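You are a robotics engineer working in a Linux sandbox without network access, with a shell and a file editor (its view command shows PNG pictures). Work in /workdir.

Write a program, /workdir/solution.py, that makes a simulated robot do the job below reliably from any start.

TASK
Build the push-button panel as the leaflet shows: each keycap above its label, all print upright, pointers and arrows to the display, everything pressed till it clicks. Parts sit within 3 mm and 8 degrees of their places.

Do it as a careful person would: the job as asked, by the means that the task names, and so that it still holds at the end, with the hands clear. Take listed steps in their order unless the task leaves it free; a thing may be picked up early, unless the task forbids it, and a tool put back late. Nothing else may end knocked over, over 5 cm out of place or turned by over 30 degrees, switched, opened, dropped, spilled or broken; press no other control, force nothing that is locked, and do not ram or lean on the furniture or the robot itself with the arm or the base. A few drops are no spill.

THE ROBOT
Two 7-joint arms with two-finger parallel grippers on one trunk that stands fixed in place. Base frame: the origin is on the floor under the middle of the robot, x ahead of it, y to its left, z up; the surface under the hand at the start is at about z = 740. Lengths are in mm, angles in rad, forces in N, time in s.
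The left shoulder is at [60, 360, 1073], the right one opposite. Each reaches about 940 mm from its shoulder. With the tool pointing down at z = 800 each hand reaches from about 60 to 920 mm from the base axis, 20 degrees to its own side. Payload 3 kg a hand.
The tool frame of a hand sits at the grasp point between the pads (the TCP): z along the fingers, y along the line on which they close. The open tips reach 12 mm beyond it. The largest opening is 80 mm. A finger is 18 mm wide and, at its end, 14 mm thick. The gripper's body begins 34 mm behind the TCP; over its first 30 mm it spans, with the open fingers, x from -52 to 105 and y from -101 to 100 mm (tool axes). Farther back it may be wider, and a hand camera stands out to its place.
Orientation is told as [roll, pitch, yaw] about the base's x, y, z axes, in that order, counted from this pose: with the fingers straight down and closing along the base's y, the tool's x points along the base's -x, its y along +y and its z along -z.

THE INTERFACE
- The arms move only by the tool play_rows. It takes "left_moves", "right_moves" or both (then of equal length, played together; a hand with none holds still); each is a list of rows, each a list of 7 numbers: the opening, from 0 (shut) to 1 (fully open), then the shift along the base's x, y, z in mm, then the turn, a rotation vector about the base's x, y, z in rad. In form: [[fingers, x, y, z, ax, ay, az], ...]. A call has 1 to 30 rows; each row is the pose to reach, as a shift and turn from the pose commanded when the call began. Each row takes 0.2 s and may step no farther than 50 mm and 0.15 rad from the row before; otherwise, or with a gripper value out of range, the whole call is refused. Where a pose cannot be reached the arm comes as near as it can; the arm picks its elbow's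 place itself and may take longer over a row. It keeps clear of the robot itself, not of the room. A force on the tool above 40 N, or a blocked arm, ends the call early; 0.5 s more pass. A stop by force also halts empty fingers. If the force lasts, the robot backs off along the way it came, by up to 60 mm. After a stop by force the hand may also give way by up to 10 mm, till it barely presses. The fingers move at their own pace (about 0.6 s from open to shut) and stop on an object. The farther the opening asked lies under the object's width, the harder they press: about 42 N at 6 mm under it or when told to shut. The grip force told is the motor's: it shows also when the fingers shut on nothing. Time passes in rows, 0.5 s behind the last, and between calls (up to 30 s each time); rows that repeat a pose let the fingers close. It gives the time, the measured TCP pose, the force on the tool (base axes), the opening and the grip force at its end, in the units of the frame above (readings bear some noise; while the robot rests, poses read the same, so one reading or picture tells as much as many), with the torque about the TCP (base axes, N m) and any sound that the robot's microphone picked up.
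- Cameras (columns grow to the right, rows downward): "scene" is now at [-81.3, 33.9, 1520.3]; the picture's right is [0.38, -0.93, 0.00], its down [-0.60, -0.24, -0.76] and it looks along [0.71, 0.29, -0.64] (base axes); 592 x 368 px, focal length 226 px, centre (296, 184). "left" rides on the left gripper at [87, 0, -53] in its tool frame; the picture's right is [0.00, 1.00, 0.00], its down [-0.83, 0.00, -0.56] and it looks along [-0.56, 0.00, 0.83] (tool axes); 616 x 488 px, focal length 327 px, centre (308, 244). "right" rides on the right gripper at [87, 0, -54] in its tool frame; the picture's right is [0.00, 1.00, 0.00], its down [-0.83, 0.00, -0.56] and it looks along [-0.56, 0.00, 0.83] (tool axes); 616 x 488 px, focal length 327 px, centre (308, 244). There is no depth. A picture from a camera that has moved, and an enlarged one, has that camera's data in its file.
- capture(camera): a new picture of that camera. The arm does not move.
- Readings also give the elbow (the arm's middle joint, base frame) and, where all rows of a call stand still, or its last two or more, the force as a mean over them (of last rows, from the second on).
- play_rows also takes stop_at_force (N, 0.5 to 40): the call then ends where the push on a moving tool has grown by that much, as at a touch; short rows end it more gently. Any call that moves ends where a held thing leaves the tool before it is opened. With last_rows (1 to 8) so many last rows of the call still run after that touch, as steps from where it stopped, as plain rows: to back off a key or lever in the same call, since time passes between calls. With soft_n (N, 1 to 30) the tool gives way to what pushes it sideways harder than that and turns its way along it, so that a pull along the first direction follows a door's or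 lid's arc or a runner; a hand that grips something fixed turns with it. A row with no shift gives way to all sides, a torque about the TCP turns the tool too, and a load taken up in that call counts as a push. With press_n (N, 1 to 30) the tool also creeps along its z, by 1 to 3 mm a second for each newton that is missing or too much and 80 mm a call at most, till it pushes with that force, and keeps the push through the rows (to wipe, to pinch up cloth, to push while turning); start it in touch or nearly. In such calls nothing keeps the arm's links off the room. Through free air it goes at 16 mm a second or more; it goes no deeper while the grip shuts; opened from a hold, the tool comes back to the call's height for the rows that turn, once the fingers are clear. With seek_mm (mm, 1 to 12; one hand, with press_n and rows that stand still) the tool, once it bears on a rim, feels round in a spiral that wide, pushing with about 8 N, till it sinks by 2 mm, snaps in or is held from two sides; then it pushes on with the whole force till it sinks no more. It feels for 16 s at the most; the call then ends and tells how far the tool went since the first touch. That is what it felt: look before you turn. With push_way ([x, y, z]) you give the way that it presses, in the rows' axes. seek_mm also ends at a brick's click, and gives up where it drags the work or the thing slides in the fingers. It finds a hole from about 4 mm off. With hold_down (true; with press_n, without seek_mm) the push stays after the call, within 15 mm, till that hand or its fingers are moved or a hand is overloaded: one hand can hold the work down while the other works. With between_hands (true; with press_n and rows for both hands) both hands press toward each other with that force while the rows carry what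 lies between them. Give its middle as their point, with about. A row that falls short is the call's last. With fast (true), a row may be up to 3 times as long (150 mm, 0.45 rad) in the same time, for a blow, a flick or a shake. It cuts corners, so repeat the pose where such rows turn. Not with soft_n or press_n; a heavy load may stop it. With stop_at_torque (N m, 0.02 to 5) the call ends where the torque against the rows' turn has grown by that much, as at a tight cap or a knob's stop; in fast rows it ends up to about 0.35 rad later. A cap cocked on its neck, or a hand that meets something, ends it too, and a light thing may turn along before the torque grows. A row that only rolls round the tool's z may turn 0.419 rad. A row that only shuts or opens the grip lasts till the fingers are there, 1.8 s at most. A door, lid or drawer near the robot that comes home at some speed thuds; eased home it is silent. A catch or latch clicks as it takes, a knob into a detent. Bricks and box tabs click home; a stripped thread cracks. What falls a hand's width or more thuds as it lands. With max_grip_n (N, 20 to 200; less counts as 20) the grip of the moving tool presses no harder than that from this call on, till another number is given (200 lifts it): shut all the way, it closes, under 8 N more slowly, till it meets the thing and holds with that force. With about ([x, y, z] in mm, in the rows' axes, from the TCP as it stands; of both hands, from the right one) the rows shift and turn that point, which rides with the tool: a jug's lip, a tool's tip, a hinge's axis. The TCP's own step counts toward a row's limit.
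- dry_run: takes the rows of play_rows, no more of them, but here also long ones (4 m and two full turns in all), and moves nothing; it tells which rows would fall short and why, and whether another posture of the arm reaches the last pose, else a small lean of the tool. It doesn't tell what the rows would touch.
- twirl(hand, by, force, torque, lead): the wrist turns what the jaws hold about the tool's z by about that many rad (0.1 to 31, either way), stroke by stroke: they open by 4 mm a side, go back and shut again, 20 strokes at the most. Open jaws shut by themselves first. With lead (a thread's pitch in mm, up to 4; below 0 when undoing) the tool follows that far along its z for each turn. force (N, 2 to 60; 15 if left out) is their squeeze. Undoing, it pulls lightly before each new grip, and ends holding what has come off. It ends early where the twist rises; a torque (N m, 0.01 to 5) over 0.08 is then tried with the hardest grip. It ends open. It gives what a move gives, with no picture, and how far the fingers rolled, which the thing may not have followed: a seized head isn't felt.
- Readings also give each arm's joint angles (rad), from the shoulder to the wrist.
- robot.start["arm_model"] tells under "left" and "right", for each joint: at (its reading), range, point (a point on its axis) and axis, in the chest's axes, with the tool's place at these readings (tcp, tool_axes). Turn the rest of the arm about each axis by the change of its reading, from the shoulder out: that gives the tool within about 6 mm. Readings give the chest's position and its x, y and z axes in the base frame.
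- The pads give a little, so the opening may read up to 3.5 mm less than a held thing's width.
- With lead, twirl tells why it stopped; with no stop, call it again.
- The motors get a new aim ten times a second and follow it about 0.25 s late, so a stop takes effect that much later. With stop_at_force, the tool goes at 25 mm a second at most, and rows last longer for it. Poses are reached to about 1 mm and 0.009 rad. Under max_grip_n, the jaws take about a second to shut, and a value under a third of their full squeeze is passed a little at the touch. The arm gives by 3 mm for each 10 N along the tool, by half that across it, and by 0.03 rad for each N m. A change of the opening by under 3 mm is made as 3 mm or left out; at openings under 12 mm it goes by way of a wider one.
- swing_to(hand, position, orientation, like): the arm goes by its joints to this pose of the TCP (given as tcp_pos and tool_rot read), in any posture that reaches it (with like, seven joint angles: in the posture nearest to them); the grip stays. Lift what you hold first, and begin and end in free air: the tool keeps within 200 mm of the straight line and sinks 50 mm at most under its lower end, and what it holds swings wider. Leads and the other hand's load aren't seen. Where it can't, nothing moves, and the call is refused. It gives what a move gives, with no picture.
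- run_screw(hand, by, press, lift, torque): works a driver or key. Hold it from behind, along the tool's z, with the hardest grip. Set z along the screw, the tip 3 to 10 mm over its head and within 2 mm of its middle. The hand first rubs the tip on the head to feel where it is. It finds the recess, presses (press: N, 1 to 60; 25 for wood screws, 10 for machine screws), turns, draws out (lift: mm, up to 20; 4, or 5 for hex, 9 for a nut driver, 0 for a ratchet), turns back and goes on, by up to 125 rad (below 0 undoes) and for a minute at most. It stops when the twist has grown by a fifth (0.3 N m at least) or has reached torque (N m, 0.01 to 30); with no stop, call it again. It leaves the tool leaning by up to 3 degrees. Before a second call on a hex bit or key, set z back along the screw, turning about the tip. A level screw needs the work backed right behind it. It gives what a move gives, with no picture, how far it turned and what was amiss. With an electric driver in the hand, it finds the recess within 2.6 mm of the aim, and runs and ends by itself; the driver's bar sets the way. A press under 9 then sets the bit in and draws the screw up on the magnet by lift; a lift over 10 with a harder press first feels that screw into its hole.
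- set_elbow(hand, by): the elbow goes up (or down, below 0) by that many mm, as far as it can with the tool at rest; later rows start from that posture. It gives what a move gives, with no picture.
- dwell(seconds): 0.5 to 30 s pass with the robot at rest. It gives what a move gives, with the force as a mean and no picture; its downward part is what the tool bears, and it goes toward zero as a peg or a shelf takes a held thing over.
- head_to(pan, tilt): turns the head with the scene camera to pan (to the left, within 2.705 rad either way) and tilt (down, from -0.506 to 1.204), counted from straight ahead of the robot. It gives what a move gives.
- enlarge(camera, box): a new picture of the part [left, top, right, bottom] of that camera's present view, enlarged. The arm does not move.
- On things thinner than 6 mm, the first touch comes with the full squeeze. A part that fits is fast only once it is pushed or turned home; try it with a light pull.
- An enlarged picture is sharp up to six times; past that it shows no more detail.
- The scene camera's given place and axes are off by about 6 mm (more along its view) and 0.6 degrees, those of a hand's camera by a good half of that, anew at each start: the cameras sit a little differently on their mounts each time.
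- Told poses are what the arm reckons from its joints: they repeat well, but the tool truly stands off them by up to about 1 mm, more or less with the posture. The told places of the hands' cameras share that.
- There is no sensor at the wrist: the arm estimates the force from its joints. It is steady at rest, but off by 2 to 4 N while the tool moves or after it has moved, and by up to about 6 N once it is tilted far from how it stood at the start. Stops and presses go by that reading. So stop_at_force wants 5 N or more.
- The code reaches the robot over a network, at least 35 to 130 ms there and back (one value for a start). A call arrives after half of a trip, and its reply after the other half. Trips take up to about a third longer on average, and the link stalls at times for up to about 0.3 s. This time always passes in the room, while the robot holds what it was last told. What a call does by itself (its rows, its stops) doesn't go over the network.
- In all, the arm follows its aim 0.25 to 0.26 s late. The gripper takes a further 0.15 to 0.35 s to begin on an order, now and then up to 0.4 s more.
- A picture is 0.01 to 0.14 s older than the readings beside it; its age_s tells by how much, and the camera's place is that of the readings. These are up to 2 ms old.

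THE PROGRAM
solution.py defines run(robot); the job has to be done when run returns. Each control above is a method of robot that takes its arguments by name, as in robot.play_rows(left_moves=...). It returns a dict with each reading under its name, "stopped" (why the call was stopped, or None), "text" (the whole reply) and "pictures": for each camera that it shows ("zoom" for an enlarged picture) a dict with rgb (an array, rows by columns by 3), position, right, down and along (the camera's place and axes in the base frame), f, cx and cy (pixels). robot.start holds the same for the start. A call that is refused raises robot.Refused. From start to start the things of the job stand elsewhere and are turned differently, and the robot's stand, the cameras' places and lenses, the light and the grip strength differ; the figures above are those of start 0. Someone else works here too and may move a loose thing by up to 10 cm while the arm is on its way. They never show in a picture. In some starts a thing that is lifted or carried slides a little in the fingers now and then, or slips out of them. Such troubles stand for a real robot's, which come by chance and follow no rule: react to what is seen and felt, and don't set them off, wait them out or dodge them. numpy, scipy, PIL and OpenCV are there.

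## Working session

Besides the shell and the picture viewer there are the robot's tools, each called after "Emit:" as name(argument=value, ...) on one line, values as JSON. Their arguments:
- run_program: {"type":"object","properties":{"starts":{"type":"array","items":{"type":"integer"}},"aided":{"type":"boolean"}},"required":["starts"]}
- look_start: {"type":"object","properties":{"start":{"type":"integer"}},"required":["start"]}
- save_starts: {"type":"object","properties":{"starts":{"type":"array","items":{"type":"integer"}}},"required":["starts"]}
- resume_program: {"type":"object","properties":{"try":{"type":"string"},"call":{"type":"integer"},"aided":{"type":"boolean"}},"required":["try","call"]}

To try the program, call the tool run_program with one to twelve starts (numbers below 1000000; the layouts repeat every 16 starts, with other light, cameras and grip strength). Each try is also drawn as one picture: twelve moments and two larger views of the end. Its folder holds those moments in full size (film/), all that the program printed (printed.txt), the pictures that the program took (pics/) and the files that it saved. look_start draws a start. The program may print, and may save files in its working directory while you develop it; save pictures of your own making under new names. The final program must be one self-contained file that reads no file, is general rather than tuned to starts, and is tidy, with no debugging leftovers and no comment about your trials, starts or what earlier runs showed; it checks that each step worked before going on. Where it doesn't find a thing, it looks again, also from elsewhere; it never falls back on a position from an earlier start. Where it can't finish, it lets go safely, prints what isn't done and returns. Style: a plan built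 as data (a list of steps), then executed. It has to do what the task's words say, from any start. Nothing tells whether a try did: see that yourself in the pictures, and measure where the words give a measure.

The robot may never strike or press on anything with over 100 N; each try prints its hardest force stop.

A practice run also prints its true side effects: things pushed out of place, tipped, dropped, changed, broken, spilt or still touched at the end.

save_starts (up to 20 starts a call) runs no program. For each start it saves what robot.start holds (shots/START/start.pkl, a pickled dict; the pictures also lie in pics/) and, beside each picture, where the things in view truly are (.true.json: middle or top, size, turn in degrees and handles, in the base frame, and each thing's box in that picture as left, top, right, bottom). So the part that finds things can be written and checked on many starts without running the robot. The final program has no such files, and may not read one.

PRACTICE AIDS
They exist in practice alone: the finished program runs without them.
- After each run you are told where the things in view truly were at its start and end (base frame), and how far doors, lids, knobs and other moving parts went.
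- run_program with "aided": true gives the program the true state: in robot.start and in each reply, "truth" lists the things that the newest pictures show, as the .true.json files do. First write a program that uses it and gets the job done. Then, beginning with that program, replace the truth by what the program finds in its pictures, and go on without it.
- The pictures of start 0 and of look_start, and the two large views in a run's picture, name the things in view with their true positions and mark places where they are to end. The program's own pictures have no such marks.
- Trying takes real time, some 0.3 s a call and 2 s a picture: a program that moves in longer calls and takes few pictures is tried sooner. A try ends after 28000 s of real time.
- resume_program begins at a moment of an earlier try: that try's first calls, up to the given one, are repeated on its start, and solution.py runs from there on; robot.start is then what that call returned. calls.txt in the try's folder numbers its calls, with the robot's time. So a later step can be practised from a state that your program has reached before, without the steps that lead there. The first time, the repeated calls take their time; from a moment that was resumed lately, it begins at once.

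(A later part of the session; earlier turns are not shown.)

```bash
cd /workdir; ls; ls dev dev/src; wc -l dev/src/*; cat runs/011_start1/notes.txt | head -100
```

```text
dev
pics
runs
shots
solution.py
start0
dev:
ba1.pkl
ba1.py
ba2.pkl
ba2.py
build.py
dims.py
e1.py
e2.py
e3.py
e4.py
e5.py
e6.py
e7.py
exp_base.py
fitdims.py
fitparts.py
fitparts2.py
geo.py
glyph_table.txt
glyphs.pkl
glyphs.py
glyphs2.py
hook.py
leaf.py
lib.py
mkglyphs.py
parts.pkl
src
t1.pkl
t1.py
t2.py
t3.py
t4.py
t5.py
t6.py
t7.py
t8.py

dev/src:
a_head.py
b_geometry.py
c_shapes.py
d_vision.py
e_arm.py
f_find.py
g_bench.py
h_job.py
   16 dev/src/a_head.py
   43 dev/src/b_geometry.py
  190 dev/src/c_shapes.py
  148 dev/src/d_vision.py
  124 dev/src/e_arm.py
  125 dev/src/f_find.py
  209 dev/src/g_bench.py
  170 dev/src/h_job.py
 1025 total
sight_labels none
fit_mount 6 [-84.1   -0.69  53.36] [714.28  55.03 761.37] -0.1 0.44
fit_mount 7 [-84.2   -0.92  53.3 ] [714.32  55.03 761.41] -1.6 0.42
fit_mount 6 [-92.37   0.16  59.07] [714.85  55.78 759.96] -4.6 0.32
fit_mount 7 [-92.3    0.33  59.39] [714.92  55.65 760.25] -7.3 0.31
fit_mount 8 [-92.33   0.07  59.61] [714.75  55.69 760.46] -0.5 0.32
```

```bash
cd /workdir; cat dev/src/a_head.py dev/src/b_geometry.py dev/src/c_shapes.py dev/src/d_vision.py
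```

```text
"""Builds the push-button panel as its leaflet shows.

Lengths are in mm, angles in rad, forces in N. The frame of the panel and of each part has x toward the top of
its print, y to the left and z up; a part's origin is the middle of its underside.
"""
import base64
import itertools
from dataclasses import dataclass, replace

import cv2
import numpy as np
from numpy import pi
from numpy.linalg import inv, norm
from scipy.optimize import least_squares, linear_sum_assignment
from scipy.spatial.transform import Rotation

# ---------------------------------------------------------------- geometry

def unit(v):
    return v / np.maximum(norm(v, axis=-1, keepdims=True), 1e-9)


def wrap(angle):
    return (angle + pi) % (2 * pi) - pi


def frame(position=(0, 0, 0), yaw=0.0, pitch=0.0, roll=0.0):
    """A pose as a 4 x 4 matrix."""
    pose = np.eye(4)
    pose[:3, :3] = Rotation.from_euler("xyz", [roll, pitch, yaw]).as_matrix()
    pose[:3, 3] = position
    return pose


def apply(pose, points):
    return np.asarray(points, float) @ pose[:3, :3].T + pose[:3, 3]


def moved(pose, shift=(0, 0, 0), turn=(0, 0, 0)):
    """The pose shifted and turned about its own origin, both in the outer axes."""
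    result = pose.copy()
    result[:3, :3] = Rotation.from_rotvec(np.array(turn, float)).as_matrix() @ pose[:3, :3]
    result[:3, 3] += shift
    return result


def between(start, end):
    """The shift and turn that take one pose to another."""
    return end[:3, 3] - start[:3, 3], Rotation.from_matrix(end[:3, :3] @ start[:3, :3].T).as_rotvec()


def heading(pose):
    return np.arctan2(pose[1, 0], pose[0, 0])


def grid(*axes):
    return np.stack(np.meshgrid(*axes, indexing="ij"), -1)


# ---------------------------------------------------------------- what things look like

# Outlines of the printed words: loops of (column, row) bytes that fill a 255 x 255 box.
#GLYPHS#

UP = np.array([0.0, 0.0, 1.0])


def word(text, height, width, at=(0, 0)):
    """The loops of a printed word."""
    loops = [np.frombuffer(base64.b64decode(loop), np.uint8).reshape(-1, 2) for loop in GLYPHS[text].split()]
    return [(0.5 - loop[:, ::-1] / 255) * (height, width) + at for loop in loops]


def oblong(half_x, half_y, corner=0.0, at=(0, 0)):
    """A counter-clockwise loop round a rectangle with rounded corners; at the most that is a circle."""
    steps = np.linspace(0, pi / 2, 2 + int(corner)) if corner else np.zeros(1)
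    arcs = [np.array(sign) * (half_x - corner, half_y - corner)
            + corner * np.c_[np.cos(steps + k * pi / 2), np.sin(steps + k * pi / 2)]
            for k, sign in enumerate([(1, 1), (-1, 1), (-1, -1), (1, -1)])]
    return np.concatenate(arcs) + at


def trace(loop, z, step):
    """Evenly spaced points on a loop at height z, and the loop's directions there."""
    sides = np.roll(loop, -1, 0) - loop
    ends = np.cumsum(norm(sides, axis=1))
    count = max(4, int(ends[-1] / step))
    along = (np.arange(count) + 0.5) * ends[-1] / count
    k = np.searchsorted(ends, along)
    ways = unit(sides[k])
    points = loop[k] + sides[k] - ways * (ends[k] - along)[:, None]
    return np.c_[points, np.full(count, z)], np.c_[ways, np.zeros(count)]


def edge_rows(points, ways, outward, radius, spread=0.707):
    """Edges as rounded ridges: axis point, direction, outward direction, radius, cosine of half the open arc."""
    ones = np.ones((len(points), 1))
    return np.c_[points, ways * ones, outward * ones, radius * ones, spread * ones]


def rims(loop, height, radius, step, sign=1):
    """The upper and lower edge of a body with that ground plan, or with sign -1 of a hole."""
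    rows = []
    for z, way in ((height - radius, UP), (radius, -UP)):
        points, ways = trace(loop, z, step)
        outward = sign * np.cross(ways, UP)
        rows.append(edge_rows(points - radius * outward, ways, unit(outward + way), radius))
    return np.concatenate(rows)


def block(half_x, half_y, height, corner, radius):
    """The edges of a block with rounded corners and rims, or of a disc."""
    step = (half_x + half_y) / 22
    rows = [rims(oblong(half_x, half_y, corner), height, radius, step)]
    z = np.arange(radius + step / 2, height - radius, step)
    for sign in itertools.product((1, -1), repeat=2):
        axis = np.c_[np.outer(z * 0 + 1, np.array(sign) * (half_x - corner, half_y - corner)), z]
        rows.append(edge_rows(axis, UP, unit(np.array([*sign, 0.0])), corner))
    return np.concatenate(rows)


def coil(radius, wire, height, turns):
    """The edges of a wire spring."""
    angle = np.linspace(0, 2 * pi * turns, 120)
    points = np.c_[radius * np.cos(angle), radius * np.sin(angle), np.linspace(wire, height - wire, len(angle))]
    return edge_rows(points, unit(np.gradient(points, axis=0)), UP, wire, -2)


class Shape:
    """A thing's edges and print. size is (x, y, z); corner rounds its ground plan; it repeats folds times a turn."""

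    def __init__(self, size, corner, edges, folds=2, hole=None, ink=(), dark=False, face=None):
        self.size, self.corner, self.edges, self.folds = np.array(size, float), corner, edges, folds
        self.hole, self.ink, self.dark = hole, ink, dark
        self.radius = norm(self.size[:2] / 2 - corner) + corner
        self.middle = np.array([0, 0, size[2] / 2])
        self.round = 2 * corner == size[0]
        if hole:
            self.edges = np.r_[edges, rims(oblong(*hole), size[2], 0, self.radius / 16, -1)]
        self.marks = self.mark_ways = np.zeros((0, 3))
        if ink:
            step = sum(cv2.arcLength(np.float32(loop), True) for loop in ink) / (900 if size[2] == 0 else 160)
            self.marks, self.mark_ways = map(np.concatenate, zip(*[trace(loop, size[2], step) for loop in ink]))
        if face:
            self.face, self.shade = self.paint(oblong(*face))

    def paint(self, area):
        """Points that cover an area of the top, and how light the print makes each."""
        cell = np.sqrt(cv2.contourArea(np.float32(area)) / 2500) / 4
        half = int(np.abs(area).max() / cell) + 4
        layers = np.zeros((3, 2 * half + 1, 2 * half + 1), np.uint8)
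        for layer, loops in zip(layers, (self.ink, [area], [oblong(*np.add(self.hole or (0, 0), 1e-3))])):
            cv2.fillPoly(layer, [np.int32((loop[:, ::-1] / cell + half) * 16) for loop in loops], 1, shift=4)
        rows, columns = np.nonzero((layers[1] > layers[2])[::4, ::4])
        shade = cv2.GaussianBlur(np.float32(layers[0]), (0, 0), 1.5)[rows * 4, columns * 4]
        points = np.c_[(rows * 4 - half) * cell, (columns * 4 - half) * cell, np.full(len(rows), self.size[2])]
        return points, unit(shade - shade.mean()) * (-1 if self.dark else 1)

    def outline(self, eye, printed=True):
        """Points and directions of the edges seen from eye, and how exactly each of them marks the shape."""
        axis, ways, outward, radius, spread = np.split(self.edges, [3, 6, 9, 10], axis=1)
        side = unit(np.cross(ways, eye - axis))
        across = (side * outward).sum(1, keepdims=True)
        rim = (np.abs(across) > spread)[:, 0]
        ridge = ((np.cross(side, ways) * outward).sum(1) > 0.8) & (spread[:, 0] > 0) & (radius[:, 0] < 1.6)
        wire = spread[:, 0] < 0
        near = np.sign(across) * side * radius
        points = np.r_[(axis + near)[rim], (axis - near)[wire], (axis + outward * radius)[ridge]]
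        ways = np.r_[ways[rim], ways[wire], ways[ridge]]
        trust = np.r_[np.ones(rim.sum() + wire.sum()), 1 / (1 + 4 * radius[ridge, 0])]
        if self.hole:
            inside = (np.abs(points[:, :2]) < np.add(self.hole, 0.1)).all(1) & (points[:, 2] < 0.1)
            at_top = points + (eye - points) * self.size[2] / eye[2]
            keep = ~inside | (np.abs(at_top[:, :2]) < self.hole).all(1)
            points, ways, trust = points[keep], ways[keep], trust[keep]
        if printed and unit(eye - 2 * self.middle)[2] > 0.15:
            return np.r_[points, self.marks], np.r_[ways, self.mark_ways], np.r_[trust, np.ones(len(self.marks))]
        return points, ways, trust


def ring_marks():
    """The ticks and the arrow of a dial ring."""
    tick = oblong(TICK[0], TICK[1], at=(TICK[2], 0))
    turned = [tick @ frame(yaw=k * TICK[3])[:2, :2].T for k in range(-5, 6) if k]
    return turned + [np.array([(ARROW[0], 0), (ARROW[1], -ARROW[2]), (ARROW[1], ARROW[2])])]


TICK = (1.85, 0.6, 19.0, np.radians(27))
ARROW = (15.0, 21.7, 2.8)
CAP_PRINTS = {"0": (11.6, 7.76), "1": (11.62, 7.85), "2": (11.6, 7.98), "3": (11.59, 8.1), "4": (11.59, 9.03),
              "5": (11.6, 8.22), "6": (11.62, 7.91), "7": (11.61, 7.91), "8": (11.57, 8.07), "9": (11.57, 7.92),
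              "STOP": (4.82, 17.28), "START": (3.89, 17.16)}
CAP_EDGES = block(9.5, 11.5, 12.3, 1.3, 1.4)
SHAPES = {text: Shape((19, 23, 12.3), 1.3, CAP_EDGES, ink=word(text, *size), dark=text.isdigit(), face=(7.5, 9.5))
          for text, size in CAP_PRINTS.items()}
RING = Shape((46, 46, 7.5), 23, block(23, 23, 7.5, 23, 0), 4, (6.9, 6.9), ring_marks(), face=(22, 22, 22))
SHAPES.update({
    "display": Shape((26, 60, 11), 0.6, block(13, 30, 11, 0.6, 0.6), ink=word("12:00", 12.45, 43.07), face=(9, 25)),
    "bezel": Shape((40, 74, 13), 4, block(20, 37, 13, 4, 0), hole=(13.6, 30.6)),
    "blue ring": RING,
    "orange ring": RING,
    "knob": Shape((30, 30, 18.5), 15, block(15, 15, 18.5, 15, 1.7), 60, ink=[oblong(5.8, 1.35, at=(7.75, 0))],
                  face=(13.5, 13.5, 13.5)),
    "spring": Shape((13, 13, 12), 6.5, coil(5.9, 0.5, 12, 5), 1),
    "OPEN": Shape((28, 52, 16.5), 1.2, block(14, 26, 16.5, 1.2, 1.2), ink=word("OPEN", 8.15, 31.85), dark=True,
                  face=(8, 20)),
})


# The panel: its origin is the middle of the plate's top. A fitting is (x, y, half x, half y, height).
PLATE_HEIGHT = 20.0
KEY_STEMS = [(x, y) for x in (56, 21, -14, -49) for y in (-25, -61, -97)]
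DIALS = {"TIME": (1, 91), "POWER": (1, 31)}
HEADER, PEG = (52, 61), (-57, 61)
LABEL_BELOW_STEM, LABEL_BELOW_DIAL = 14.7, 28.4
LABELS = {text: (7.2, 7.2 * width / height) for text, (height, width) in CAP_PRINTS.items()}
LABELS.update({"STOP": (6.6, 24.6), "START": (5.43, 24.6), "TIME": (7.2, 24.5), "POWER": (7.29, 37.6)})
FITTINGS = ([(*at, 6, 7, 2) for at in KEY_STEMS] + [(*at, 2.5, 3.5, 8) for at in KEY_STEMS]
            + [(*at, 6.5, 6.5, 8) for at in DIALS.values()] + [(*at, 2, 3, 17) for at in DIALS.values()]
            + [(*HEADER, 3, 20, 5), (*PEG, 4.5, 4.5, 5)] + [(PEG[0], PEG[1] + y, 11, 4, 9) for y in (-18, 18)])
SLABS = [(0, 0, 79.5, 124.5, 0), (0, 0, 92.5, 124.5, -6.5), (0, 0, 92, 148.5, -15)]


def bare_panel():
    """The panel as the upper edges of its slabs and fittings."""
    loops = [trace(oblong(a, b, at=(x, y)), z, 6 if a > 20 else 4) for x, y, a, b, z in SLABS + FITTINGS]
    return Shape((185, 297, 0), 0, np.concatenate([edge_rows(points, ways, UP, 0, -2) for points, ways in loops]))


def labelled_panel(labels):
    """The panel as its print; labels gives each word's place."""
    ink = [loop for text, at in labels.items() for loop in word(text, *LABELS[text], at=at)]
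    return Shape((185, 297, 0), 0, np.zeros((0, 11)), ink=ink)


# A leaflet stands on a wedge; its origin is the middle of its foot. Two of them stand about here, seen from the panel.
LEAFLET_WIDTH, LEAFLET_LENGTH, LEAFLET_LEAN = 420, 297, np.radians(30)
LEAFLET_PLACES = [(155, 0), (155, -730)]


def leaflet_foot():
    """The lower end of a leaflet: the edges of its sheet."""
    slope = np.array([np.sin(LEAFLET_LEAN), 0, np.cos(LEAFLET_LEAN)])
    across = np.outer(np.arange(-0.49, 0.5, 0.02), (0, LEAFLET_WIDTH, 0))
    sides = [np.outer(np.arange(3, 60, 3), slope) + (0, sign * LEAFLET_WIDTH / 2, 0) for sign in (1, -1)]
    edges = [edge_rows(across, (0, 1, 0), UP, 0, -2)] + [edge_rows(side, slope, UP, 0, -2) for side in sides]
    return Shape((0, LEAFLET_WIDTH, 0), 0, np.concatenate(edges))


# ---------------------------------------------------------------- finding shapes in pictures

class View:
    """A picture and the pose of its camera, whose axes are the picture's right, down and along."""

    def __init__(self, picture, pose):
        self.pose, self.eye, self.f = pose, pose[:3, 3], picture["f"]
        self.centre = np.array([picture["cx"], picture["cy"]]) - 0.5
        self.rgb = cv2.GaussianBlur(np.float32(picture["rgb"]), (0, 0), 0.7)
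        self.masks = []

    def local(self, points):
        return (points - self.eye) @ self.pose[:3, :3]

    def pixels(self, points):
        local = self.local(points)
        return local[..., :2] / np.maximum(local[..., 2:], 1e-3) * self.f + self.centre

    def scale(self, point):
        """Pixels per mm at a point."""
        return self.f / max(self.local(point)[2], 1.0)

    def shows(self, points, border=2):
        pixels = self.pixels(points)
        inside = ((pixels > border) & (pixels < np.array(self.rgb.shape[1::-1]) - 1 - border)).all(-1)
        columns, rows = np.moveaxis(np.where(inside[..., None], np.rint(pixels), 0).astype(int), -1, 0)
        for mask, behind in self.masks:
            inside &= ~((mask[rows, columns] > 0) & behind(points))
        return inside

    def hide(self, bodies, behind=lambda points: True):
        """Leaves out what lies behind these convex bodies, each given by its corners."""
        mask = np.zeros(self.rgb.shape[:2], np.uint8)
        for corners in bodies:
            if (self.local(corners)[:, 2] > 1).all():
                cv2.fillConvexPoly(mask, cv2.convexHull(np.int32(self.pixels(corners))), 1)
        self.masks.append((cv2.dilate(mask, np.ones((3, 3))), behind))

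    def colours(self, pixels, blur=0.0):
        image = cv2.GaussianBlur(self.rgb, (0, 0), blur) if blur > 0.5 else self.rgb
        return cv2.remap(image, np.float32(pixels), None, cv2.INTER_LINEAR, borderMode=cv2.BORDER_REPLICATE)

    def onto(self, points, z):
        """Where the rays through points meet the level z."""
        return self.eye + (points - self.eye) * ((z - self.eye[2]) / (points[..., 2:] - self.eye[2]))


def edge_field(image, seen=True):
    """Edge directions as complex numbers of doubled angle: of length 1 on a clear edge, 0 on a plain surface."""
    gradient = (cv2.Sobel(image, cv2.CV_32F, 0, 1) + 1j * cv2.Sobel(image, cv2.CV_32F, 1, 0)) / 8
    tensor = (gradient ** 2).sum(2)
    strength = np.abs(tensor)
    floor = 4 * np.median(strength) + 4
    ridge = np.sqrt(cv2.dilate(np.float32(strength), np.ones((3, 3))) * strength)
    tensor = tensor / (ridge + floor) * seen
    return cv2.GaussianBlur(np.float32(np.dstack([tensor.real, tensor.imag])), (0, 0), 0.6) @ np.complex64([1, 1j])


def search(view, shape, poses, reach, cell=None, printed=False, count=1):
    """Slides each pose level by up to reach; gives the (score, pose) that lay the most edges on the picture's."""
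    centre = apply(poses[0], shape.middle)
    cell = cell or max(shape.radius / 22, 0.8 / view.scale(centre))
    span = int(reach / cell) + 1
    models = []
    for pose in poses:
        points, ways, _ = shape.outline(apply(inv(pose), view.eye), printed)
        points, ahead = (view.onto(apply(pose, p), centre[2]) - centre for p in (points, points + 0.1 * ways))
        ways = unit(ahead - points)
        models.append((np.rint(points[:, :2] / cell).astype(int), np.complex64(-(ways[:, 0] - 1j * ways[:, 1]) ** 2)))
    half = max(np.abs(cells).max() for cells, _ in models) + span + 1
    steps = np.arange(-half, half + 1) * cell
    plane = centre + grid(steps, steps, [0])[:, :, 0]
    edges = edge_field(view.colours(view.pixels(plane), 0.4 * cell * view.scale(centre)), view.shows(plane))
    windows = np.lib.stride_tricks.sliding_window_view(edges, (2 * span + 1, 2 * span + 1))
    found = []
    for pose, (cells, normals) in zip(poses, models):
        scores = np.einsum("k,kij->ij", normals, windows[tuple((cells + half - span).T)]).real / len(cells)
        best = np.array(np.unravel_index(scores.argmax(), scores.shape))
        found.append((scores.max(), moved(pose, [*(best - span) * cell, 0])))
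    return sorted(found, key=lambda item: -item[0])[:count]


def match_edges(view, points, ways, reach):
    """For each edge point: its normal in the picture, the pixels along it to the nearest clear edge, and if any."""
    pixels = view.pixels(points)
    along = unit(view.pixels(points + 0.1 * ways) - pixels)
    normals = along[:, ::-1] * (1, -1)
    scale = view.scale(points.mean(0))
    limit, gap = max(reach * scale, 1.5), max(0.75, 0.09 * scale)
    offsets = np.arange(-int(2 * limit / gap) - 3, int(2 * limit / gap) + 4) * gap / 2
    line = pixels[:, None] + normals[:, None] * offsets[:, None]
    profile = sum(view.colours(line + k * gap * along[:, None]) for k in (-1.5, 0, 1.5)) / 3
    slope = norm(profile[:, 4:] - profile[:, :-4], axis=2)
    before, here, after, offsets = slope[:, :-2], slope[:, 1:-1], slope[:, 2:], offsets[3:-3]
    peaks = np.where((here >= before) & (here > after), here, 0)
    best = (np.sqrt(peaks) * np.exp(-0.5 * (offsets / limit) ** 2)).argmax(1)
    before, here, after, peak = (a[np.arange(len(best)), best] for a in (before, here, after, peaks))
    exact = offsets[best] + gap / 4 * (after - before) / np.maximum(2 * here - before - after, 1e-6)
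    return normals, exact, peak > 4.5


LEVEL = (9, 9, 1e-3, 1e-5, 1e-5, 1)
FREE = (9, 9, 9, 1, 1, 1)


def refine(views, shape, pose, slack=LEVEL, axes=np.eye(3), reaches=(1.5, 0.8, 0.4, 0.3)):
    """Fits a pose to the edges in the views. slack tells how far it may shift along and turn about the axes.

    Gives the pose and the share of its edges that the pictures bear out.
    """
    start, share = pose, 0.0
    basis = np.kron(np.eye(2), axes) * slack
    for reach in reaches:
        rows, gaps, weights, total = [], [], [], 0.0
        for view in views:
            points, ways, trust = shape.outline(apply(inv(pose), view.eye))
            points, ways = apply(pose, points), ways @ pose[:3, :3].T
            seen = view.shows(points)
            total += trust[seen].sum()
            if seen.sum() < 8:
                continue
            points, ways, trust = points[seen], ways[seen], trust[seen]
            normals, offsets, clear = match_edges(view, points, ways, reach)
            local = view.local(points)
            pull = np.c_[normals, -(normals * local[:, :2]).sum(1) / local[:, 2]] @ view.pose[:3, :3].T
            rows.append(np.c_[pull, np.cross(points - pose[:3, 3], pull)])
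            gaps.append(offsets * local[:, 2] / view.f)
            weights.append(trust * clear)
        if not rows:
            return pose, 0.0
        rows, gaps, weights = np.concatenate(rows) @ basis, np.concatenate(gaps), np.concatenate(weights)
        grain = max(0.1, 0.3 / views[0].scale(pose[:3, 3]))
        so_far, step = np.linalg.solve(basis, np.concatenate(between(start, pose))), np.zeros(6)
        for width in np.geomspace(reach, max(grain, reach / 4), 5):
            firm = weights / (1 + ((gaps - rows @ step) / width) ** 2) ** 2 / 0.5 ** 2
            step = np.linalg.solve(rows.T * firm @ rows + np.eye(6), rows.T * firm @ gaps - so_far)
        pose = moved(pose, *np.split(basis @ step, 2))
        share = weights[np.abs(gaps - rows @ step) < 2.5 * grain].sum() / total
    return pose, share


def print_match(view, shape, poses):
    """How well the picture shows the shape's print in each pose, from -1 to 1."""
    points = np.array([apply(pose, shape.face) for pose in poses])
    light = view.colours(view.pixels(points)).sum(2)
    return unit(light - light.mean(1, keepdims=True)) @ shape.shade
```

```bash
cd /workdir; cat dev/src/e_arm.py dev/src/f_find.py
```

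```text
# ---------------------------------------------------------------- the arms
# A hand's pose has its origin at the TCP, y along the closing line and z up the fingers; its camera is on the -x side.

TIP = 12.0          # how far the fingertips reach beyond the TCP
WRIST = (207, 88)   # the wrist's place behind the TCP and beside the tool's axis
STRETCH = 713.0     # the farthest that the wrist goes from the shoulder
TWIST = 2.7         # how far the last joint turns from its middle


def finger_corners(opening, sign):
    """The corners of a finger's tip and of its knuckle."""
    tip = grid((-9, 9), (0, 14), (-TIP, 9)).reshape(-1, 3)
    knuckle = np.r_[grid((-10, 10), (5, 15), (9,)), grid((-12, 12), (11, 28), (27,)), grid((-12, 12), (11, 28), (36,))]
    return [(corners + (0, opening / 2, 0)) * (1, sign, 1) for corners in (tip, knuckle.reshape(-1, 3))]


def camera_pose(picture):
    pose = frame(picture["position"])
    pose[:3, :3] = Rotation.from_matrix(np.c_[picture["right"], picture["down"], picture["along"]]).as_matrix()
    return pose


class Arm:
    """One arm. Its poses are in the world: the base frame, set right so that both arms agree on the panel."""

    def __init__(self, robot, side):
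        self.robot, self.side, self.hand = robot, side, 1 if side == "left" else -1
        model = robot.start["arm_model"][side]
        self.shoulder = np.add(robot.start["chest position"], model["point"][0])
        self.twist_middle = np.mean(model["range"][6]) * np.sign(model["axis"][6][2])
        self.to_world = np.eye(4)
        self.read(robot.start)
        self.aim, self.opening = self.pose, 80.0
        self.mount = inv(self.pose) @ camera_pose(robot.start["pictures"][side])
        self.lens = {key: robot.start["pictures"][side][key] for key in ("f", "cx", "cy")}
        self.picture_size = np.array(robot.start["pictures"][side]["rgb"].shape[1::-1])

    def read(self, reply):
        roll, pitch, yaw = reply[self.side + "_tool_rot"]
        self.pose = self.to_world @ frame(reply[self.side + "_tcp_pos"], yaw, pitch, roll)
        self.force = np.array(reply[self.side + "_force"])
        self.width = reply[self.side + "_gripper_width"]

    def set_world(self, to_world):
        self.to_world, self.pose, self.aim = to_world, to_world @ self.pose, to_world @ self.aim

    def bearing(self, pose):
        return np.arctan2(*(pose[:2, 3] - self.shoulder[:2])[::-1])

    def twist(self, pose):
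        """How far the last joint stands from the middle of its range."""
        return wrap(heading(pose) - self.bearing(pose) - self.twist_middle)

    def stretch(self, pose):
        """How far the wrist is from the shoulder at the least."""
        axis = apply(inv(pose), self.shoulder) - (0, 0, WRIST[0])
        return np.hypot(axis[2], norm(axis[:2]) - WRIST[1])

    def reaches(self, pose):
        return self.stretch(pose) < STRETCH and abs(self.twist(pose)) < TWIST

    def drawn_in(self, pose):
        """The pose, moved level toward the shoulder till the arm reaches it."""
        while self.stretch(pose) > STRETCH - 10:
            pose = moved(pose, 5 * unit((self.shoulder - pose[:3, 3]) * (1, 1, 0)))
        return pose

    def line(self, start, end, step=45.0):
        """Poses from start to end, turning the way that the wrist allows."""
        ends = []
        for pose in (start, end):
            roll, pitch, _ = Rotation.from_matrix(pose[:3, :3]).as_euler("xyz")
            ends.append(np.r_[pose[:3, 3], self.bearing(pose) + self.twist_middle + self.twist(pose), pitch, roll])
        change = ends[1] - ends[0]
        count = int(max(norm(change[:3]) / step, (abs(change[3]) + norm(change[4:])) / 0.14)) + 1
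        return [frame(row[:3], *row[3:]) for row in np.linspace(*ends, count + 1)[1:]]

    def rows(self, poses):
        rows = [[self.opening / 80, *np.concatenate(between(self.aim, pose))] for pose in poses]
        return {self.side + "_moves": [[float(number) for number in row] for row in rows]}

    def play(self, poses, **options):
        """Goes through the poses; gives the last reply. Ends early where the robot stops or falls short."""
        for first in range(0, len(poses), 20):
            batch = poses[first:first + 20]
            reply = self.robot.play_rows(**self.rows(batch), **options)
            self.read(reply)
            shift, turn = between(self.pose, batch[-1])
            self.arrived = not reply["stopped"] and norm(shift) < 2.5 and norm(turn) < 0.03
            self.aim = batch[-1] if self.arrived else self.pose
            if not self.arrived:
                break
        return reply

    def move(self, goal, step=45.0, **options):
        return self.play(self.line(self.aim, goal, step), **options)

    def open(self, width):
        self.opening = min(80.0, width)
        return self.play([self.aim])

    def look(self, point=None, radius=None):
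        """A picture from the hand's camera; enlarged to radius round point, if that is given."""
        camera = self.pose @ self.mount
        if point is None:
            picture = self.robot.capture(camera=self.side)["pictures"][self.side]
        else:
            local = apply(inv(camera), point)
            middle = local[:2] / local[2] * self.lens["f"] + (self.lens["cx"], self.lens["cy"])
            half = self.picture_size * np.clip(radius * self.lens["f"] / local[2] / self.picture_size[1], 1 / 12, 0.5)
            middle = np.clip(middle, half, self.picture_size - half)
            box = [int(round(edge)) for edge in (*(middle - half), *(middle + half))]
            picture = self.robot.enlarge(camera=self.side, box=box)["pictures"]["zoom"]
        view = View(picture, camera)
        fingers = [apply(self.pose, corners) for sign in (1, -1) for corners in finger_corners(self.width - 1, sign)]
        view.hide(fingers, lambda points, to_hand=inv(self.pose): apply(to_hand, points)[..., 0] > -10)
        return view

    def viewpoint(self, point, distance, yaw=0.0, pitch=0.0, slant=0.4):
        """The hand's pose from which its camera sees point at that distance, slant off the fingers' line."""
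        ray = np.array([np.sin(slant), 0, -np.cos(slant)])
        return frame(point, yaw, pitch) @ frame(-self.mount[:3, 3] - distance * ray)


# ---------------------------------------------------------------- finding the panel and the parts

BARE_PANEL, LEAFLET_FOOT = bare_panel(), leaflet_foot()
FAMILIES = [list(CAP_PRINTS), ["blue ring", "orange ring"], ["display"], ["bezel"], ["knob"], ["spring"], ["OPEN"]]


@dataclass(eq=False)
class Part:
    name: str
    pose: np.ndarray
    seated: bool = False
    misses: int = 0

    @property
    def shape(self):
        return SHAPES[self.name]

    @property
    def middle(self):
        return apply(self.pose, self.shape.middle)

    def corners(self, margin=0.0):
        """Points whose hull holds the part."""
        half, height = self.shape.size[:2] / 2 + margin, self.shape.size[2]
        loop = oblong(*half, self.shape.corner + margin)
        return apply(self.pose, np.concatenate([np.c_[loop, np.full(len(loop), z)] for z in (0, height + margin)]))


def find_panel(view, near, reach, turn, rise):
    """The panel's pose within reach, turn and rise of a guess, and how much of it the picture bears out."""
    cell = 3.0 if reach > 60 else 2.0
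    poses = [moved(near, UP * z, UP * yaw) for z in np.linspace(-rise, rise, 1 + 2 * int(rise / 4))
             for yaw in np.linspace(-turn, turn, 1 + 2 * int(turn / 0.02))]
    fits = [refine([view], BARE_PANEL, pose, (9, 9, 9, 0.02, 0.02, 1), reaches=(3, 2, 2, 1, 1))
            for _, pose in search(view, BARE_PANEL, poses, reach, cell, count=3)]
    return max(fits, key=lambda fit: fit[1])


def read_labels(view, panel):
    """Reads the label under each key stem; gives each word's stem, or None if the picture doesn't tell."""
    scores = np.zeros((len(CAP_PRINTS), len(KEY_STEMS)))
    for k, text in enumerate(CAP_PRINTS):
        label = Shape((9, 26, 0), 0, np.zeros((0, 11)), ink=word(text, *LABELS[text]), dark=True, face=(4.5, 13))
        for j, (x, y) in enumerate(KEY_STEMS):
            shifts = grid(np.arange(-1, 1.1, 0.5), np.arange(-1, 1.1, 0.5), [0]).reshape(-1, 3)
            scores[k, j] = print_match(view, label, [panel @ frame(at) for at in shifts + (x - LABEL_BELOW_STEM, y, 0)]).max()
    words, stems = linear_sum_assignment(-scores)
    if scores[words, stems].min() < 0.6:
        return None
    return {text: KEY_STEMS[j] for text, j in zip(CAP_PRINTS, stems)}


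def fit_mount(sightings, mount, panel):
    """The camera's mount and the panel's pose that best explain (hand's pose, panel as the camera saw it) pairs."""
    corners = grid((-60, 45), (-100, 100), [0]).reshape(-1, 3)
    doubt = np.array([5, 5, 5, 0.01, 0.01, 0.01, 20, 20, 2, 0.03])

    def unpack(x):
        x = x * doubt
        return moved(mount, x[:3], x[3:6]), frame(panel[:3, 3] + x[6:9], heading(panel) + x[9])

    def errors(x):
        trial_mount, trial_panel = unpack(x)
        result = [x]
        for hand, seen in sightings:
            expected, observed = apply(inv(hand @ trial_mount) @ trial_panel, corners), apply(seen, corners)
            result.append((expected[:, :2] / expected[:, 2:] * observed[:, 2:] - observed[:, :2]).ravel() / 0.3)
        return np.concatenate(result)

    fit = least_squares(errors, np.zeros(10), loss="soft_l1", f_scale=2)
    return *unpack(fit.x), 0.3 * np.sqrt(np.mean(fit.fun[10:] ** 2))


def find_leaflet(view, near):
    """The pose of a standing leaflet's foot near a guess, and how much of it the picture bears out."""
    _, pose = search(view, LEAFLET_FOOT, [moved(near, turn=UP * yaw) for yaw in np.arange(-0.15, 0.15, 0.01)], 45, 2.0)[0]
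    return refine([view], LEAFLET_FOOT, pose, reaches=(3, 2, 1))


def sureness(view, shape, pose, share):
    """Above 0 where the picture bears out both the edges and the print of a fitted shape."""
    if not shape.ink:
        return share - 0.6
    return min(print_match(view, shape, [pose])[0] - 0.8, share - 0.5)


def identify(view, near, reach, families=FAMILIES):
    """The part that stands within reach of a point, or None."""
    found = []
    for names in families:
        shape = SHAPES[names[0]]
        yaws = np.arange(0, 2 * pi / shape.folds, 0.5 if shape.folds == 1 else 0.09)
        score, rough = search(view, shape, [frame(near, yaw) for yaw in yaws], reach)[0]
        if score < 0.2:
            continue
        guesses = [(0, names[0], rough)]
        if shape is RING:
            red, _, blue = np.median(view.colours(view.pixels(apply(rough, shape.face))[None])[0], axis=0)
            names = ["blue ring" if blue > red else "orange ring"]
        if shape.ink:
            turns = [rough @ frame(yaw=2 * pi * k / shape.folds) for k in range(shape.folds)]
            guesses = [(match, name, pose) for name in names
                       for match, pose in zip(print_match(view, SHAPES[name], turns), turns)]
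        for _, name, pose in sorted(guesses, key=lambda guess: -guess[0])[:5 if len(names) > 1 else 2]:
            pose, share = refine([view], SHAPES[name], pose)
            sure = sureness(view, SHAPES[name], pose, share)
            found.append((sure + (sure > 0 and bool(shape.ink)), name, pose))
    sure, name, pose = max(found, key=lambda item: item[0], default=(0, None, None))
    return Part(name, pose) if sure > 0 else None


CELL = 1.5
MAP_X, MAP_Y = np.arange(-380, 330, CELL), np.arange(-640, 640, CELL)


def rough_patches(view, plane):
    """Which cells of a level plane the view shows well, and which of them show an edge rather than plain table."""
    slope = np.hypot(*(norm(cv2.Sobel(view.rgb, cv2.CV_32F, *way), axis=2) for way in ((1, 0), (0, 1)))) / 8
    seen = view.shows(plane) & (unit(view.eye - plane)[..., 2] > 0.64)
    slope = cv2.remap(slope, np.float32(view.pixels(plane)), None, cv2.INTER_LINEAR)
    rough = np.uint8((slope > 3.2 * np.percentile(slope[seen], 40) + 2) & seen) if seen.any() else np.uint8(seen)
    lines = cv2.morphologyEx(cv2.dilate(rough, np.ones((3, 3))), cv2.MORPH_OPEN, np.ones((91, 1)))
    return seen, cv2.morphologyEx(np.uint8(rough > lines), cv2.MORPH_CLOSE, np.ones((7, 7)))
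```

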